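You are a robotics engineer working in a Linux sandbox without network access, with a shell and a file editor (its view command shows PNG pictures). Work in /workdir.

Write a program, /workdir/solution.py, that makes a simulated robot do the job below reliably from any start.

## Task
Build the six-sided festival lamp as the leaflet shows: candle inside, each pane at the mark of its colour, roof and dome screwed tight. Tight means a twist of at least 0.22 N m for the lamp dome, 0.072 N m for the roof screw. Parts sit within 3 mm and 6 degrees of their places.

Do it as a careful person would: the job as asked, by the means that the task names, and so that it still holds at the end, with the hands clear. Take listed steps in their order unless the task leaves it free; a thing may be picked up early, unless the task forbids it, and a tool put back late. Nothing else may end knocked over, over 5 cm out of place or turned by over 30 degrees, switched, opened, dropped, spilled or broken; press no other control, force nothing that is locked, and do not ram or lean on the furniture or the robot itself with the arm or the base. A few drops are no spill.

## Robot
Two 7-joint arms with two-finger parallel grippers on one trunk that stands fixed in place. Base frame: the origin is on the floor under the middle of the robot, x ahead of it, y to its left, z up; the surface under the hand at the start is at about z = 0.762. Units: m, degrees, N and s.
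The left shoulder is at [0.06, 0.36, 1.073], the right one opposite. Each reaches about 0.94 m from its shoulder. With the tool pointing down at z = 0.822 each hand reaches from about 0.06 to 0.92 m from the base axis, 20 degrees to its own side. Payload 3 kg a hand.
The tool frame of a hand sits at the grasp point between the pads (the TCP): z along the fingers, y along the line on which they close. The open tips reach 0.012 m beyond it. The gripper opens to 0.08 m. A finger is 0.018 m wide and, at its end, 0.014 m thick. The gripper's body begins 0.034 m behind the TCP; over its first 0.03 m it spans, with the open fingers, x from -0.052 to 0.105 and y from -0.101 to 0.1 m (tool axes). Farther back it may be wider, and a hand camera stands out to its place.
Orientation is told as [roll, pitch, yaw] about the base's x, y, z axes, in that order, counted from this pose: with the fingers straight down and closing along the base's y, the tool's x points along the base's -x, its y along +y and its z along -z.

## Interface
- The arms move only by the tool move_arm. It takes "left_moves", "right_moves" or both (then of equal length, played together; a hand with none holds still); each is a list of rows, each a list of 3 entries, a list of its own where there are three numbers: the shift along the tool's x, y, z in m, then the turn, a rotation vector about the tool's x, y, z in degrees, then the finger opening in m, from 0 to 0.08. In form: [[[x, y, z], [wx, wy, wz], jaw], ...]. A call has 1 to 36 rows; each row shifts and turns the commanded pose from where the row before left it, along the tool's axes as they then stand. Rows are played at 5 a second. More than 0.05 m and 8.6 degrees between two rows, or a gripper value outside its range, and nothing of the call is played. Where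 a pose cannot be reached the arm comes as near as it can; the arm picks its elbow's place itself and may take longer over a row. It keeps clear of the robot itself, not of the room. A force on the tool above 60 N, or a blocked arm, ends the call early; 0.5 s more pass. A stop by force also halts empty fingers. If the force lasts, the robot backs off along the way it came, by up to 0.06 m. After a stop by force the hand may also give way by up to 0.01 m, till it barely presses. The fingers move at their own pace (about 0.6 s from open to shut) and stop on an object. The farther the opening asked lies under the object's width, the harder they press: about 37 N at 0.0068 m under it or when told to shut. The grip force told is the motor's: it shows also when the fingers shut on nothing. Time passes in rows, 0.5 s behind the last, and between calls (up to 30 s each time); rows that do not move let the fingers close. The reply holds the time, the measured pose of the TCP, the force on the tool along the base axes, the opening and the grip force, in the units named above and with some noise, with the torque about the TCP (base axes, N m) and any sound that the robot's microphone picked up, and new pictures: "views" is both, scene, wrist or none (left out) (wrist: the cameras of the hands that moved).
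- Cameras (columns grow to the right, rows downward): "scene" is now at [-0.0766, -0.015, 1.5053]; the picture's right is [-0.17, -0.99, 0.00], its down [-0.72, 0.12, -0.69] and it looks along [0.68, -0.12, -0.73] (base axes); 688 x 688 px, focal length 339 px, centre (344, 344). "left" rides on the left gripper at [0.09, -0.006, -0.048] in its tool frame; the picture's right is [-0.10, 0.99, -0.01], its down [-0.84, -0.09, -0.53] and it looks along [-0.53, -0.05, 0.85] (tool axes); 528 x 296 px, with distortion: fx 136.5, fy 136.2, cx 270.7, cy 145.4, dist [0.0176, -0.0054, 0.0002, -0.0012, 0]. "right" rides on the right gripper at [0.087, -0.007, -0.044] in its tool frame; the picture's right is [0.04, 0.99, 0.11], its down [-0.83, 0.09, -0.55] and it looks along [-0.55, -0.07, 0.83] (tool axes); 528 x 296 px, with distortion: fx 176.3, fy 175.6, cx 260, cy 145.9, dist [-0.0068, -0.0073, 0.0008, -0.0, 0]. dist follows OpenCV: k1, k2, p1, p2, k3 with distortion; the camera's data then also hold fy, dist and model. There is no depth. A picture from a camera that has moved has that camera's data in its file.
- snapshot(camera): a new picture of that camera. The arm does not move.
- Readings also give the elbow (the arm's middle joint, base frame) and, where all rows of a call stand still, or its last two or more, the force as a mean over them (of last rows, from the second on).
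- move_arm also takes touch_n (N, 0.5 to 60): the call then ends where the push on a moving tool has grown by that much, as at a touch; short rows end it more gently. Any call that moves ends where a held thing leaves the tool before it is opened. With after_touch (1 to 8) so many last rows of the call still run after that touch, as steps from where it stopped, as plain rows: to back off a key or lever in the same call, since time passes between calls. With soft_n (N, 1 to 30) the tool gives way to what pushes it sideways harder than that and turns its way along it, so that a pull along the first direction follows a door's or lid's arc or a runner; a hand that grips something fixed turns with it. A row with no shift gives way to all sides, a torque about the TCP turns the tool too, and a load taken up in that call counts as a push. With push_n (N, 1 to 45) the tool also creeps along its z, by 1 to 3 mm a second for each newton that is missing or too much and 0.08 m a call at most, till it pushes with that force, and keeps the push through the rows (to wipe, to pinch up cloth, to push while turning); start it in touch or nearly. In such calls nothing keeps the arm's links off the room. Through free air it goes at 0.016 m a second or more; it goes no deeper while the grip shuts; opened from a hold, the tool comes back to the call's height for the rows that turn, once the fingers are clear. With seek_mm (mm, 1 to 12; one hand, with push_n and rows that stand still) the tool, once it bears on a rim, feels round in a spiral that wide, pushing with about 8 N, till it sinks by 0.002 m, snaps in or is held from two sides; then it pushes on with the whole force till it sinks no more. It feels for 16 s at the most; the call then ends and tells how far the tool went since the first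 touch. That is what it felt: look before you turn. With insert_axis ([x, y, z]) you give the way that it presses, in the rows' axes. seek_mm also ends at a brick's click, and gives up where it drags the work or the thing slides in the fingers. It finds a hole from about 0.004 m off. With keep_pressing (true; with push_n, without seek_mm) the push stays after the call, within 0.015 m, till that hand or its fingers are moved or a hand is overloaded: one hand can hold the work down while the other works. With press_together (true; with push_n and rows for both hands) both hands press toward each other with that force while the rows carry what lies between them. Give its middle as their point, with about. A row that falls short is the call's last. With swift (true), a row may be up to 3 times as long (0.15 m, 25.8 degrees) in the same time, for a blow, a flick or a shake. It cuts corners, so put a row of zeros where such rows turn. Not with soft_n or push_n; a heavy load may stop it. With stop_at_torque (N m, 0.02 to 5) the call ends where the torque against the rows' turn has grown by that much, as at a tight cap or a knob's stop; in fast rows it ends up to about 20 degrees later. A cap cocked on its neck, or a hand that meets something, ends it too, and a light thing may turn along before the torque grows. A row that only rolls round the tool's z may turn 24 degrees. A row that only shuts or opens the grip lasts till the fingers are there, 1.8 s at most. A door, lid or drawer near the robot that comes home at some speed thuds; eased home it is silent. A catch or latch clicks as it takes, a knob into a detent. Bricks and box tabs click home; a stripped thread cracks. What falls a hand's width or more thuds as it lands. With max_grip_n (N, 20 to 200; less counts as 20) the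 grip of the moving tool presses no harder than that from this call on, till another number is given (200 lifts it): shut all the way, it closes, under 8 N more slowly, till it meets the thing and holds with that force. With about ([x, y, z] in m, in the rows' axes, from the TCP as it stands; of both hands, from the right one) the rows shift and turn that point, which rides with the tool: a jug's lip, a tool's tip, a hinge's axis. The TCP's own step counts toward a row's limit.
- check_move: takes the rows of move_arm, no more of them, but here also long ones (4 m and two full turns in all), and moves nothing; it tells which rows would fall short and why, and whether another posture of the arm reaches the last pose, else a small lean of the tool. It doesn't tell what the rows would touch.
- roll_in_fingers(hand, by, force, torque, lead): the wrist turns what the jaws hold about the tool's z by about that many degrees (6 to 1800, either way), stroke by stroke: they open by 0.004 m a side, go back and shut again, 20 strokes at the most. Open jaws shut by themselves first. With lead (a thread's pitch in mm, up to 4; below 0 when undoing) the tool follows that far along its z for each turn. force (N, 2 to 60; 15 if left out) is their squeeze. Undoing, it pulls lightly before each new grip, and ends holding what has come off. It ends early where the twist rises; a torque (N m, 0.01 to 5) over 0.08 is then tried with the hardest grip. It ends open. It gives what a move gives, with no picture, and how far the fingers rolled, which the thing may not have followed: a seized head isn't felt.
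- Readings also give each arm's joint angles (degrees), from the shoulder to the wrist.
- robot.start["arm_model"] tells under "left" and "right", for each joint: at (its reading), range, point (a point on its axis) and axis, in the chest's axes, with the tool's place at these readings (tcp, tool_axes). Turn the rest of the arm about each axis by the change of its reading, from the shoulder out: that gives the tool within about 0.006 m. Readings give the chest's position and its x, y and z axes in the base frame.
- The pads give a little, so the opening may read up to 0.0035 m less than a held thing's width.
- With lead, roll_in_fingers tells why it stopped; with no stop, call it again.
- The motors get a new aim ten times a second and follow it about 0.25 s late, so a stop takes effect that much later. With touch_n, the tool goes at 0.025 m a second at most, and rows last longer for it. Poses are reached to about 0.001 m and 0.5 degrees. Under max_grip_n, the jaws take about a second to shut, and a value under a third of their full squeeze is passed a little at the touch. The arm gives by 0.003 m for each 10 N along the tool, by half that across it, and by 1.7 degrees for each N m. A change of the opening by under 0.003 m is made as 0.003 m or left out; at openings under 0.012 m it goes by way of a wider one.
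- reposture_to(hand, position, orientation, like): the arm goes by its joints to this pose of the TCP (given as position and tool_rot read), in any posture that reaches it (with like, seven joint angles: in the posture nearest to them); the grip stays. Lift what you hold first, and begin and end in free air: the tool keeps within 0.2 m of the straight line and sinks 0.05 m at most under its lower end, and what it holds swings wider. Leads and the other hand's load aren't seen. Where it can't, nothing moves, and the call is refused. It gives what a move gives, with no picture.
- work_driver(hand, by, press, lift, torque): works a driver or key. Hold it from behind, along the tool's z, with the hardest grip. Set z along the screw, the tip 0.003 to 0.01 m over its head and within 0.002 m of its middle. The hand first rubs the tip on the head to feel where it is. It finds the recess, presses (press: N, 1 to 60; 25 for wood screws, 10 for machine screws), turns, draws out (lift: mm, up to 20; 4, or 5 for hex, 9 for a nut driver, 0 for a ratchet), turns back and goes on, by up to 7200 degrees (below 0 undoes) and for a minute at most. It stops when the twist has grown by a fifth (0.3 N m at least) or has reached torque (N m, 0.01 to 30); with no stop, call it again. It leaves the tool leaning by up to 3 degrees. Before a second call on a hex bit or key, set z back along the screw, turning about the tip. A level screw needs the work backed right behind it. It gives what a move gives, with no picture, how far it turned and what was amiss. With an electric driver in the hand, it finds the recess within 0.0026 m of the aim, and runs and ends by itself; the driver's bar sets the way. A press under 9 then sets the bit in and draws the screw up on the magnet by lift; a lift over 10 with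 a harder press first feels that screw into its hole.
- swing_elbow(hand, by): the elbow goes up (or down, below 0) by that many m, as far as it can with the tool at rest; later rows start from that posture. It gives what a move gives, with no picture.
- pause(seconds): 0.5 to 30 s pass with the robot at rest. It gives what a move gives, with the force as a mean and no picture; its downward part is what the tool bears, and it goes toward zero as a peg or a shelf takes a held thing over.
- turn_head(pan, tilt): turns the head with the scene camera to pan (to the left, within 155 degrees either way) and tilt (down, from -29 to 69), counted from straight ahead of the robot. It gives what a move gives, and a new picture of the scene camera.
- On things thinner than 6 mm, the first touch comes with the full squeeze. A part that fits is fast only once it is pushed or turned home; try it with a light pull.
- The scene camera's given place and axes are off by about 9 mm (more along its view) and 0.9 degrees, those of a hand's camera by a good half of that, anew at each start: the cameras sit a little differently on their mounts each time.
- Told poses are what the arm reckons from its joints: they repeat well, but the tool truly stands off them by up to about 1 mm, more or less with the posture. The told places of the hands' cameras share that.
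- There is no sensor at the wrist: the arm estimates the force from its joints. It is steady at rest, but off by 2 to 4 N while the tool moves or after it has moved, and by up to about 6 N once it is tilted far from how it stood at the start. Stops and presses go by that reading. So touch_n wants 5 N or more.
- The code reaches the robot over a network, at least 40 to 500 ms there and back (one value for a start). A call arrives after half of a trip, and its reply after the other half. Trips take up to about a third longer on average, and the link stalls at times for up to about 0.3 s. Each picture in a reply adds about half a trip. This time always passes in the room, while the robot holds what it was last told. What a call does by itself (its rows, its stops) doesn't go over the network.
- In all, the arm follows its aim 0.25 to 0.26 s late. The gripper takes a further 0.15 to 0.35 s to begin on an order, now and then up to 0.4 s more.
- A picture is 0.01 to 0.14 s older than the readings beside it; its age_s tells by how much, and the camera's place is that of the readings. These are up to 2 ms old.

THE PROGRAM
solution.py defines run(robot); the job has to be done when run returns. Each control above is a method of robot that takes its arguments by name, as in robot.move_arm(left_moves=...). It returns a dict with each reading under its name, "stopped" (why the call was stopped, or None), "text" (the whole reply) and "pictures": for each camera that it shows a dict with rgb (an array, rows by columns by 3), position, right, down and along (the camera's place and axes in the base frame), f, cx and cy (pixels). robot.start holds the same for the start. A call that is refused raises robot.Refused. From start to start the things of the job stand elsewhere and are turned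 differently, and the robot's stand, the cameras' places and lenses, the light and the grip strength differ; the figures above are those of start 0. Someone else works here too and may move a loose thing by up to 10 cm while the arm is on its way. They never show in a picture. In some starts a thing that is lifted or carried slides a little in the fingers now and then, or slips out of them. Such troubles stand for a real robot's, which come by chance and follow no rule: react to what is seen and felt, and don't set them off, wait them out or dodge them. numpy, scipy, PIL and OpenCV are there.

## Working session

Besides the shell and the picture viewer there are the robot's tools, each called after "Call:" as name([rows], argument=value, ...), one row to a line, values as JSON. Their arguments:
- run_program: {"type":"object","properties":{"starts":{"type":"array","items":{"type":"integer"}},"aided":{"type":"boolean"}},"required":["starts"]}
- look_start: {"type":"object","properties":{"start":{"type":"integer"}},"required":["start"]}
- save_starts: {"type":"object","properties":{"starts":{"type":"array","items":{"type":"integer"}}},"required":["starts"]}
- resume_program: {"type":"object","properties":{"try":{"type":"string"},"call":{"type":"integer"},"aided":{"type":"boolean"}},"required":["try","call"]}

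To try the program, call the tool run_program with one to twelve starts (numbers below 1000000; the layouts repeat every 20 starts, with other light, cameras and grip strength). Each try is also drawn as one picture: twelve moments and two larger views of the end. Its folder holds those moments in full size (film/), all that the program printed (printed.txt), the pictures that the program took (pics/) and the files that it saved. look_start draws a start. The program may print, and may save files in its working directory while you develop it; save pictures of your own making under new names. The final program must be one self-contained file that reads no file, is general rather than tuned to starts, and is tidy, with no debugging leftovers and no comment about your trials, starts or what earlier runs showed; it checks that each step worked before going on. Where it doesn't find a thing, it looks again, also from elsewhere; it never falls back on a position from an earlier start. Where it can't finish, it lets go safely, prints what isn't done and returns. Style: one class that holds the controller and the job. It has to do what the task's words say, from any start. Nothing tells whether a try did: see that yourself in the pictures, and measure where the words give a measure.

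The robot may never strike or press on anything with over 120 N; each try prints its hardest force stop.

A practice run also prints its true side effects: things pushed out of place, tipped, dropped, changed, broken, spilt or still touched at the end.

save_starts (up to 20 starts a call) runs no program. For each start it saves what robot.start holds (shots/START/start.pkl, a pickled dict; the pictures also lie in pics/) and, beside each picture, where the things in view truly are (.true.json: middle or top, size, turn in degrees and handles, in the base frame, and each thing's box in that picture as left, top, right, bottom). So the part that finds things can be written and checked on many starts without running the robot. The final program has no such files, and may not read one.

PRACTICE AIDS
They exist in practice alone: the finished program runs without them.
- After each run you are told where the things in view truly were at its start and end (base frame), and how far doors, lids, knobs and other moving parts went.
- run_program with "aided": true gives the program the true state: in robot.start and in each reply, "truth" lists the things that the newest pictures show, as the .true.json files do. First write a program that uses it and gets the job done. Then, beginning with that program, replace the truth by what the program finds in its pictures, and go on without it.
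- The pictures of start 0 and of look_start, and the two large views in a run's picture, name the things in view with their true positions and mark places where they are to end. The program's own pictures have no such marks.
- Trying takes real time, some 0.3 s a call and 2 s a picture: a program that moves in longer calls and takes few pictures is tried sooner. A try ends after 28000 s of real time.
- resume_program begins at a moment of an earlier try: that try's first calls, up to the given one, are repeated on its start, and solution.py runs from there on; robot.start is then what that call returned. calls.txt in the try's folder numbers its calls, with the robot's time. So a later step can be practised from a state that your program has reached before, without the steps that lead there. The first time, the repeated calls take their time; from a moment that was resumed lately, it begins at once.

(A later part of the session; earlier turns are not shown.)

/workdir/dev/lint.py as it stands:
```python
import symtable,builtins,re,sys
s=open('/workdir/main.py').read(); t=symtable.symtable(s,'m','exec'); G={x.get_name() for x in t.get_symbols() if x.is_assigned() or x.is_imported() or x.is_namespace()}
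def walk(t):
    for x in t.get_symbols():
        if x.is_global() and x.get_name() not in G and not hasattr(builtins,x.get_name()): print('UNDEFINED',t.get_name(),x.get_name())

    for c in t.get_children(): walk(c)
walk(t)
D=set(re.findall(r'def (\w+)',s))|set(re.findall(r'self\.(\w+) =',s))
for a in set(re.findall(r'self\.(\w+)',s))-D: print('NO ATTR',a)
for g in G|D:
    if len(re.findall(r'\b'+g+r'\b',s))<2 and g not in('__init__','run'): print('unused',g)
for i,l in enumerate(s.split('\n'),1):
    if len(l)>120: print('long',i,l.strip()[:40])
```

```bash
cd /workdir && ls src dev && wc -l src/*.py && cat mk.sh
```

```text
dev:
base.py
e.py
e1.py
e10.py
e11.py
e12.py
e13.py
e14.py
e2.py
e3.py
e4.py
e5.py
e6.py
e7.py
e8.py
e9.py
ed.py
hook.py
lab.py
lg.sh
lint.py
m1.py
m2.py
mont.py
sh.sh
t1.py
t10.py
t11.py
t12.py
t13.py
t14.py
t15.py
t16.py
t17.py
t18.py
t19.py
t2.py
t20.py
t21.py
t22.py
t23.py
t24.py
t25.py
t26.py
t27.py
t28.py
t29.py
t3.py
t30.py
t31.py
t32.py
t33.py
t34.py
t35.py
t36.py
t37.py
t38.py
t39.py
t4.py
t40.py
t5.py
t6.py
t7.py
t8.py
t9.py
vis0.py
x1.py
x2.py
x3.py
x7.py
xbase.py

src:
10_head.py
20_models.py
30_see.py
35_find.py
50_move.py
60_look.py
70_handle.py
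80_job.py
  117 src/10_head.py
   92 src/20_models.py
  196 src/30_see.py
  107 src/35_find.py
  159 src/50_move.py
  176 src/60_look.py
  171 src/70_handle.py
  230 src/80_job.py
 1248 total
#!/bin/bash
# mk.sh [final] | [resume-state-file|-] [stop-after|None] [drop steps e.g. 2,3,]
cd /workdir; cat src/*.py > main.py
if [ "$1" = final ]; then cp main.py solution.py; else cat main.py dev/hook.py > solution.py
[ -n "$1" ] && [ "$1" != - ] && echo "RESUME = '$1'" >> solution.py
[ -n "$2" ] && echo "STOP_AFTER = $2" >> solution.py; [ -n "$3" ] && echo "DROPS = ($3)" >> solution.py; fi
python dev/lint.py; python -c "import solution" && echo built
```

```bash
cd /workdir && cat src/10_head.py src/20_models.py src/30_see.py
```

```text
"""Builds the six-sided festival lamp. Lengths are in mm, angles in degrees, poses 4 x 4 matrices."""
from contextlib import suppress
from itertools import cycle, permutations, product
from operator import itemgetter
from types import SimpleNamespace

import cv2
import numpy as np
from numpy.linalg import inv, norm
from scipy.optimize import linear_sum_assignment
from scipy.spatial import ConvexHull, cKDTree
from scipy.spatial.transform import Rotation


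# ---------------------------------------------------------------- geometry

def pose(x=0.0, y=0.0, z=0.0, yaw=0.0, pitch=0.0, roll=0.0):
    result = np.eye(4)
    result[:3, :3] = Rotation.from_euler("xyz", [roll, pitch, yaw], degrees=True).as_matrix()
    result[:3, 3] = x, y, z
    return result


def turn(vector, about=(0, 0, 0)):
    """The motion that turns by a rotation vector about a point."""
    result = np.eye(4)
    result[:3, :3] = Rotation.from_rotvec(vector, degrees=True).as_matrix()
    result[:3, 3] = about - result[:3, :3] @ about
    return result


def rotvec(place):
    return Rotation.from_matrix(place[:3, :3]).as_rotvec(degrees=True)


def heading(place):
    """A pose's turn about the vertical, read from its y axis."""
    return np.degrees(np.arctan2(-place[0, 1], place[1, 1]))


def lean(place):
    """The angle between a pose's z axis and the vertical."""
    return np.degrees(np.arccos(np.clip(place[2, 2], -1, 1)))


def apart(first, second):
    """The level distance between two poses."""
    return norm((first - second)[:2, 3])


def carry(place, points):
    """Points as a pose, or each of a stack of poses, puts them."""
    points = np.asarray(points, place.dtype)
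    shift = place[..., None, :3, 3] if points.ndim > 1 else place[..., :3, 3]
    return points @ np.swapaxes(place[..., :3, :3], -1, -2) + shift


def unit(vectors):
    return vectors / (norm(vectors, axis=-1, keepdims=True) + 1e-9)


def thinned(rows, count):
    return rows[np.linspace(0, len(rows) - 1, min(count, len(rows))).astype(int)]


def spread_out(origin, xs, ys, zs=(0,), yaws=(0,), rests=(np.eye(4),)):
    """Every resting pose, at every turn and every grid point in the origin's axes."""
    turns = np.array([origin @ pose(yaw=yaw) @ rest for yaw in yaws for rest in rests], np.float32)
    shifts = np.stack(np.meshgrid(xs, ys, zs), -1).reshape(-1, 1, 3) @ origin[:3, :3].T
    poses = np.tile(turns, (len(shifts), 1, 1, 1))
    poses[..., :3, 3] += shifts
    return poses.reshape(-1, 4, 4)


def box(xs, ys, zs):
    return np.array(list(product(xs, ys, zs)), float)


def lathe(*profile, sides=32, start=0.0):
    """The corners of regular polygons about the z axis, one for each (radius, height)."""
    angles = np.radians(start + np.arange(sides) * 360 / sides)
    return np.array([(r * np.cos(a), r * np.sin(a), z) for r, z in profile for a in angles])


def patch(xs, ys, z):
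    return box(xs, ys, [z])[[0, 2, 3, 1]]


def shape(solids, marks=(), plain=(), spacing=5.0, core=None):
    """A model of convex solids and flat marks, with points along their edges. Plain solids only hide."""
    edges = []
    for corners in solids:
        hull = ConvexHull(corners)
        for face, side in product(range(len(hull.simplices)), range(3)):
            other = hull.neighbors[face, side]
            normals = hull.equations[[face, other], :3]
            if other > face and normals[0] @ normals[1] < 0.9999:
                edges.append((*corners[np.delete(hull.simplices[face], side)], *normals))
    for corners in marks:
        normal = unit(np.cross(corners[1] - corners[0], corners[2] - corners[1]))
        edges += [(a, b, normal, normal) for a, b in zip(corners, np.roll(corners, -1, 0))]
    samples = []
    for a, b, first, second in edges:
        count = max(1, int(norm(b - a) / spacing))
        samples += [(a + (b - a) * (k + 1) / (count + 1), unit(b - a), first, second) for k in range(count)]
    points, tangents, first, second = np.swapaxes(samples, 0, 1)
    bodies = [*solids, *plain]
    if core is None:
        core = thinned(solids[0] + 0.35 * (solids[0].mean(0) - solids[0]), 11)
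    return SimpleNamespace(
        points=points, tangents=tangents, first=first, second=second, corners=np.vstack(bodies), core=core,
        top=np.vstack(bodies)[:, 2].max(),
        sharp=((first * second).sum(1) < 0.8) | (first == second).all(1),
        planes=[np.unique(ConvexHull(corners).equations.round(5), axis=0) for corners in bodies],
        balls=[(corners.mean(0), norm(corners - corners.mean(0), axis=1).max()) for corners in bodies])


def toppled(model, roll, pitch=0):
    """The pose of a model that has fallen over by an angle and lies with its middle over the origin."""
    corners = carry(pose(pitch=pitch, roll=roll), model.corners)
    return pose(*-corners.mean(0)[:2], -corners[:, 2].min(), pitch=pitch, roll=roll)


# ---------------------------------------------------------------- the kit and the hand

DOWN = pose(pitch=180)
SIDE, OTHER = {"left": 1, "right": -1}, {"left": "right", "right": "left"}
# The left shoulder; the sixth joint's place beside and behind the TCP; the middle of the seventh joint's range.
SHOULDER, WRIST_ASIDE, WRIST_BEHIND, WRIST_MIDDLE = np.array([60, 360, 1073]), 88, 207, -45
LEAST_STRETCH, EASY_STRETCH, FULL_STRETCH = 190, 660, 708
PARKED_JOINTS = [-30, 10, 0, 92, 0, 78, -50]
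PALM = box((-52, 105), (-101, 101), [-34])
POST_TOP, POST_CIRCLE, BASE_TOP, SLOT_RADIUS, ROOF_SEAT = 122.0, 66.0, 16.0, 57.16, 116.0
POSTS = [pose(yaw=angle) @ pose(POST_CIRCLE) for angle in range(30, 360, 60)]
SCREW_POSTS = [pose(y=POST_CIRCLE), pose(y=-POST_CIRCLE)]
SIDES = [pose(yaw=angle) for angle in range(0, 360, 60)]
# The leaflet's order of the sides: front, back, front right, back left, front left, back right.
PANE_ORDER = (3, 0, 4, 1, 2, 5)
# Shifts along and across a slot, tried in turn while a pane catches.
NUDGES = (0, 0), (0, 0), (2, 0), (-2, 0), (0, 1.3), (0, -1.3)

FRAME = shape(
    [lathe((87, 0.3), (87, 15.6), sides=6, start=30)],
    marks=[carry(side, patch((63.4, 75), (-17.1, 17.1), 16.6)) for side in SIDES] + [lathe((22.2, 22.7))]
    + [carry(post, lathe((7.1, POST_TOP), sides=16)) for post in POSTS]
    + [carry(post, lathe((2.4, POST_TOP), sides=16)) for post in SCREW_POSTS],
    plain=[carry(post, lathe((7, BASE_TOP), (7, POST_TOP), sides=12)) for post in POSTS]
    + [carry(side, box((53.5, 61), (21 * way, 33 * way), (BASE_TOP, POST_TOP))) for side in SIDES for way in (1, -1)],
    core=np.vstack([carry(post, box([0], [0], (50, 95))) for post in POSTS]))
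PANE = shape([box((-25.1, 25.1), (-2, 2), (0.4, 103.9))], spacing=4, core=box((-19, 0, 19), [0], (24, 42, 70, 96)))
CANDLE = shape([lathe((18.7, 0), (19, 77.5))], plain=[lathe((3, 78), (4, 86), (1, 96), sides=8)])
ROOF = shape([lathe((79.3, 0), (79.3, 10), sides=6, start=30), lathe((8, 10), (8, 27), sides=16),
              lathe((3.7, 27), (3.7, 37), sides=12)],
             marks=[carry(post, lathe((3, 10), sides=16)) for post in SCREW_POSTS])
DOME = shape([lathe((40.7, 0), (43.7, 8), (43.6, 16), (39.5, 24), (30.4, 32), (10, 44), sides=12),
              lathe((12.8, 49.5), (12.8, 61.4), (1, 70.6), sides=16)])
SCREW = shape([lathe((4.4, 9), (4.4, 11.7), (3.4, 13.1), sides=16), lathe((2.55, 0.9), (2.55, 9), sides=12)],
              spacing=1.5)
ROUNDING = lathe((1, -3.9), (2.8, -2.8), (3.9, -1), (3.9, 1), (2.8, 2.8), (1, 3.9), sides=12, start=15)
DRIVER = shape(
    [(box((-16.5, 16.5), (-16.5, 16.5), (116.2, 215.4))[:, None] + ROUNDING).reshape(-1, 3),
     lathe((3.3, 12), (3.3, 86), sides=12)],
    marks=[carry(pose(yaw=yaw, roll=90), patch((-12.8, 12.8), (126, 190), 21.4)) for yaw in (0, 180)]
    + [carry(pose(yaw=yaw), patch((1.3, 5.2), (-1.3, 1.3), 220.3)) for yaw in range(0, 360, 90)],
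    plain=[lathe((7, 86), (13.5, 98), (13.5, 114), sides=12), box((-32, 32), (-4, 4), (98, 107))])
HOLDER = shape([box((-14, 14), (-31.2, 31.2), (0, 17.8))])
STAND = shape([box((-7.5, 7.5), (8.4 * way, 29.5 * way), (0, 14.5)) for way in (1, -1)], spacing=3,
              core=box((-3, 3), (-23, -15, 15, 23), [10]))
BLOCK = shape([box((-35, 35), (-52.5, 52.5), (0, 70))], marks=[lathe((5.4, 70), sides=16)])
FINGER = shape([box((-9.5, 9.5), (2, 8.95), (-5.4, 8.95))], spacing=2,
               plain=[box((-11, 11), (0, 2.5), (-8, 10)), box((-9, 9), (9.1, 14), (-4, 9)),
                      np.r_[box((-9, 9), (9.1, 14), [-4]), box((-9, 9), (17, 26), (-22, -34))]])

# Bounds on hue, saturation and brightness (as a share of the picture's median).
TONES = {"red": ((-25, 0.33, 0.2), (16, 1, 9)), "yellow": ((32, 0.42, 0.3), (62, 1, 9)),
         "blue": ((195, 0.12, 0.2), (270, 1, 9)), "green": ((105, 0.33, 0.15), (160, 1, 9)),
         "brass": ((32, 0.3, 0.5), (58, 0.68, 9)), "wood": ((20, 0.15, 0.3), (44, 0.56, 9)),
         "pale": ((-60, 0, 0.5), (300, 0.33, 9)), "steel": ((-60, 0, 0), (300, 0.2, 9)),
         "russet": ((0, 0.12, 0.1), (28, 0.6, 9)), "dark": ((-60, 0, 0), (300, 1, 0.7))}
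CAMERA_SLACK = (5, 5, 5, 0.5, 0.5, 0.5)
BUILT_SLACK = (0.5, 0.5, 0.3, 0.02, 0.02, 0.3)
FALLEN_SLACK = (6, 6, 4, 8, 8, 10)

# In the axes of the frame on its board: the board, the height of the small stands on it, and the leaflet's easel.
BOARD_MIDDLE, BOARD_HALF, BOARD_THICKNESS, STAND_TOP = (-20, 0), (160, 400), 10, 18
LEAFLET = carry(pose(170, pitch=19), box([0], range(-320, 321, 20), range(0, 301, 20)))


def across(place, tilt=0):
    """The tool pose that pinches a lying part at a place on its axis, with the camera toward the place's -z."""
    return place @ pose(roll=-90) @ pose(yaw=-90) @ DOWN @ pose(pitch=tilt) @ pose(z=-8)


def thing(name, model, tone, **traits):
    """A part of the kit. Its pose is in the base frame, or in the tool's while a hand holds it."""
    usual = dict(
        pose=None, hand=None, spot=None, source=None, seat=None,
        # How it is looked for: grid step, turns and heights tried, turns that look nearly alike, slack of the fit,
        # least score, viewing distance.
        grid=5, turns=[0], levels=[0], guises=[], slack=(8, 8, 0.7, 0.03, 0.03, 8), least=0.45, distance=340,
        # How it is taken: height of the TCP on it, turns and shifts of the tool, opening, width, grip force,
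        # and how far the hand draws back to see past it.
        height=0, grasps=range(0, 360, 15), shifts=[0], opening=0, width=0, force=40, bulk=0,
        # The angles by which it may have toppled, and the tool poses that take it then.
        falls=[], holds=[])
    return SimpleNamespace(name=name, shape=model, tone=tone, **{**usual, **traits})



class LampBuilder:
    def __init__(self, robot):
        self.robot = robot
        self.cameras = {}
        self.openings = dict.fromkeys(SIDE, 80)
        self.board = None
        self.marks = []
        self.empty = list(PANE_ORDER)
        self.misses = []
        round_slack = (8, 8, 0.7, 0.1, 0.1, 0.1)
        self.frame = thing("frame", FRAME, "dark", turns=range(-24, 25, 8), seat=pose(), least=0.48)
        self.candle = thing("candle", CANDLE, "pale", grid=4, slack=round_slack, height=76, opening=56, width=37.5,
                            force=25, falls=[(90, 0)], holds=[across(pose(z=height)) for height in (15, 28)])
        self.panes = [thing(tone + " pane", PANE, tone, grid=4, turns=range(0, 180, 10), slack=(6, 6, 1, 2.5, 2.5, 10),
                            height=94, grasps=(0, 180), opening=22, width=4, nudges=cycle(NUDGES),
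                            falls=[(90, 0), (78, 0), (60, 0), (40, 0), (20, 0), (86, 20), (86, -20)],
                            holds=[across(end @ pose(z=height), tilt) for end in (pose(), pose(z=PANE.top, pitch=180))
                                   for height in (32, 42, 22, 52, 12) for tilt in (0, 13, -13, 26, -26)])
                      for tone in 2 * ("red", "yellow", "blue")]
        self.roof = thing("roof", ROOF, "wood", grid=6, turns=range(0, 60, 6), guises=(60, 120),
                          height=24.5, opening=40, width=15.6, bulk=90)
        self.screws = [thing("screw", SCREW, "steel", grid=1.5, levels=(0, 9), slack=round_slack, least=0.4,
                             distance=150, height=19, shifts=(0, 4, -4, 7.5, -7.5), opening=15, width=7.7, force=25,
                             falls=[(76, 0)], holds=[across(pose(z=11, pitch=180), -14) @ pose(7.5, 0, 2)])
                       for _ in SCREW_POSTS]
        self.dome = thing("dome", DOME, "brass", turns=(0, 15), least=0.38,
                          height=55, opening=45, width=25.8, bulk=40)
        self.driver = thing("screwdriver", DRIVER, "green", turns=range(0, 180, 15), levels=[6], guises=[90], least=0.4,
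                            slack=(8, 8, 1, 1.5, 1.5, 10),
                            height=198, grasps=(90, 270), opening=70, width=42.2, force=200)
        self.block = thing("tool block", BLOCK, "wood", turns=range(0, 180, 10))
        self.holder = thing("screw holder", HOLDER, "russet", grid=4, turns=range(0, 180, 15))
        self.stands = [thing("pane stand", STAND, "russet", grid=3, least=0.5) for _ in self.panes]
        self.parts = [self.frame, self.driver, self.block, self.candle, self.roof, self.dome, self.holder,
                      *self.panes, *self.screws, *self.stands]
        self.note(robot.start)

    # ------------------------------------------------------------ pictures

    def note(self, reply):
        """Takes in a reply's readings and pictures."""
        self.reply = reply
        self.views = [self.view(name, picture) for name, picture in (reply.get("pictures") or {}).items()]
        return reply

    def tool(self, hand):
        roll, pitch, yaw = self.reply[hand + "_tool_rot"]
        return pose(*np.multiply(self.reply[hand + "_position"], 1000), yaw, pitch, roll) @ DOWN

    def view(self, name, picture):
        told = pose(*np.multiply(picture["position"], 1000))
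        told[:3, :3] = Rotation.from_matrix(np.c_[picture["right"], picture["down"], picture["along"]]).as_matrix()
        if name not in self.cameras:
            mount = inv(self.tool(name)) @ told if name in SIDE else np.eye(4)
            self.cameras[name] = SimpleNamespace(told=mount, mount=mount, error=np.zeros(6), white=np.ones(3))
        camera = self.cameras[name]
        image = cv2.GaussianBlur(np.asarray(picture["rgb"], np.float32), (0, 0), 0.6)
        slopes = [cv2.Scharr(image, -1, *order, scale=1 / 32) for order in ((1, 0), (0, 1))]
        return SimpleNamespace(
            name=name, camera=camera, tool=told @ inv(camera.told), image=image, slopes=slopes, maps={},
            grain=np.percentile(norm(slopes[0], axis=2), 40), jaw=1000 * self.reply.get(name + "_grip_width", 0),
            lens=np.r_[picture["f"], picture.get("fy", picture["f"]), picture["cx"] - 0.5, picture["cy"] - 0.5,
                       picture.get("dist", np.zeros(5))].tolist())

    @staticmethod
    def project(view, points):
        """The pixels of points, and which of them lie in the picture."""
        x, y, z = np.moveaxis(carry(inv(view.tool @ view.camera.mount).astype(points.dtype), points), -1, 0)
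        x, y = x / np.maximum(z, 1), y / np.maximum(z, 1)
        fx, fy, cx, cy, k1, k2, p1, p2, k3 = view.lens
        r2 = np.minimum(x * x + y * y, 5)
        gain = 1 + r2 * (k1 + r2 * (k2 + r2 * k3))
        u = fx * (x * gain + 2 * p1 * x * y + p2 * (r2 + 2 * x * x)) + cx
        v = fy * (y * gain + 2 * p2 * x * y + p1 * (r2 + 2 * y * y)) + cy
        rows, columns = view.image.shape[:2]
        return np.stack([u, v], -1), (z > 10) & (r2 < 3) & (u > 3) & (u < columns - 4) & (v > 3) & (v < rows - 4)

    @staticmethod
    def sample(image, pixels):
        grid = pixels.reshape(len(pixels), -1, 2).astype(np.float32)
        return cv2.remap(image, grid, None, cv2.INTER_CUBIC).reshape(*pixels.shape[:-1], -1)

    @staticmethod
    def fingers(jaw):
        return [thing("finger", FINGER, "dark", pose=pose(yaw=yaw) @ pose(y=jaw / 2), hand=True) for yaw in (0, 180)]

    @staticmethod
    def seen_at(part, view):
        return view.tool @ part.pose if part.hand else part.pose

    @staticmethod
    def hidden(model, eye, points):
        """Which points a model hides from an eye, all in the model's axes."""
        rays = points - eye
        ways, result = unit(rays), np.zeros(len(points), bool)
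        for planes, (centre, radius) in zip(model.planes, model.balls):
            centre = centre - eye
            near = np.flatnonzero(~result & (centre @ centre - (ways @ centre) ** 2 < radius ** 2))
            if len(near):
                rate = rays[near] @ planes[:, :3].T + 1e-9
                cross = -(planes[:, :3] @ eye + planes[:, 3] + 0.1) / rate
                result[near] = np.where(rate < 0, cross, 0).max(1) < np.where(rate > 0, cross, 1).min(1)
        return result

    def facing(self, model, eye):
        """The numbers of a model's edge points that show as edges from an eye in the model's axes."""
        first, second = (((eye - model.points) * normals).sum(1) > 0 for normals in (model.first, model.second))
        shown = np.flatnonzero((first ^ second) | (first & model.sharp))
        return shown[~self.hidden(model, eye, model.points[shown])]

    def in_sight(self, view, points, without=None):
        """Which points lie in the picture with no known thing before them."""
        clear = self.project(view, points)[1]
        eye = (view.tool @ view.camera.mount)[:3, 3]
        things = [part for part in self.parts
                  if part.pose is not None and part.hand in (None, view.name) and part is not without]
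        for thing in things + self.fingers(view.jaw) * (view.name in SIDE):
            back = inv(self.seen_at(thing, view))
            clear[clear] = ~self.hidden(thing.shape, carry(back, eye), carry(back, points[clear]))
        return clear

    def outline(self, view, part):
        """The points on a part's edges that a view shows, and the edges' directions."""
        model, place = part.shape, self.seen_at(part, view)
        shown = self.facing(model, (inv(place) @ view.tool @ view.camera.mount)[:3, 3])
        shown = shown[self.in_sight(view, carry(place, model.points[shown]), without=part)]
        return carry(place, model.points[shown]), model.tangents[shown] @ place[:3, :3].T

    def match(self, view, points, tangents, reach):
        """For each edge point: the normal in the picture, and how far along it the picture's edge lies."""
        pixels = self.project(view, points)[0]
        along = unit(self.project(view, points + 0.1 * tangents)[0] - pixels)
        normals = along[:, ::-1] * [1, -1]
        steps = np.arange(-np.ceil(reach) - 0.5, np.ceil(reach) + 0.6, 0.5)
        line = pixels[:, None] + steps[:, None] * normals[:, None]
        slopes = np.stack([self.sample(slope, line) for slope in view.slopes], -1)
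        across = norm(np.einsum("nscd,nd->nsc", slopes, normals), axis=2)
        aslant = norm(np.einsum("nscd,nd->nsc", slopes, along), axis=2)[:, 1:-1]
        before, here, after = across[:, :-2], across[:, 1:-1], across[:, 2:]
        peaks = (here > before) & (here >= after) & (here > 1.7 * aslant) & (here > 2.5 * view.grain)
        best = np.arange(len(points)), (peaks * np.sqrt(here) * np.exp(-(steps[1:-1] / reach) ** 2)).argmax(1)
        bend = np.minimum(before[best] - 2 * here[best] + after[best], -1e-6)
        offsets = steps[best[1] + 1] + 0.25 * (before[best] - after[best]) / bend
        return pixels, normals, np.where(peaks[best], offsets, 1e3), here[best] / view.grain

    def equations(self, view, part, pivot, reach):
        """How a part's edges move in a view with its pose and the camera's errors, and how far they should."""
        points, tangents = self.outline(view, part)
        if not len(points):
            return np.zeros((0, 12)), np.zeros(0), np.zeros(0)
        pixels, normals, offsets, contrast = self.match(view, points, tangents, reach)
        push = np.stack([((self.project(view, points + step)[0] - pixels) * normals).sum(1)
                         for step in 0.01 * np.eye(3)], 1) / 0.01
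        in_tool, push_in_tool = carry(inv(view.tool), points), push @ view.tool[:3, :3]
        if part.hand:
            points, push = in_tool, push_in_tool
        rates = np.c_[push, np.radians(np.cross(points - pivot, push)), -push_in_tool,
                      -np.radians(np.cross(in_tool - view.camera.mount[:3, 3], push_in_tool))]
        crowd = cKDTree(np.c_[pixels, 3 * abs(normals)])
        weights = contrast ** 2 / (contrast ** 2 + 25) / crowd.query_ball_point(crowd.data, 2.0, return_length=True)
        return rates, offsets, weights

    @staticmethod
    def remount(camera, error):
        camera.error = error
        camera.mount = pose(*error[:3]) @ turn(error[3:], camera.told[:3, 3]) @ camera.told

    def fit(self, part, views, slack, reach=3.0, camera=None):
        """Lays a part's edges on the pictures' edges, within the slack of its six freedoms.

        With a camera, that camera's mount is fitted too. Returns the share of edges found.
        """
        start = part.pose
        pivot = np.zeros(3) if part.hand else start[:3, 3]
        spread = np.r_[slack, CAMERA_SLACK if camera else np.full(6, 1e-6)]
        state = np.r_[np.zeros(6), camera.error if camera else np.zeros(6)]
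        for reach in np.r_[np.geomspace(reach, 1.5, int(3 + reach)), 1.5, 1.5]:
            found = [self.equations(view, part, pivot + state[:3], reach) for view in views]
            score = np.mean(np.r_[[0] * 8, abs(np.concatenate([offsets for _, offsets, _ in found])) < 0.9])
            if camera:
                for view in views:
                    for finger in self.fingers(view.jaw):
                        rates, offsets, weights = self.equations(view, finger, 0, 2 * reach)
                        found.append((rates * (np.arange(12) >= 6) / 2, offsets / 2, weights / 2))
            rates, offsets, weights = map(np.concatenate, zip(*found))
            step = np.zeros(12)
            for _ in range(4):
                trust = 4 * weights * (offsets < 100) / (1 + (3 * (offsets - rates @ step) / reach) ** 2) ** 1.5
                step = np.linalg.solve(rates.T * trust @ rates + np.diag(spread ** -2.0),
                                       rates.T * trust @ offsets - state / spread ** 2)
            state = state + step
            part.pose = pose(*state[:3]) @ turn(state[3:6], pivot) @ start
            if camera:
                self.remount(camera, state[6:])
        return score
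```

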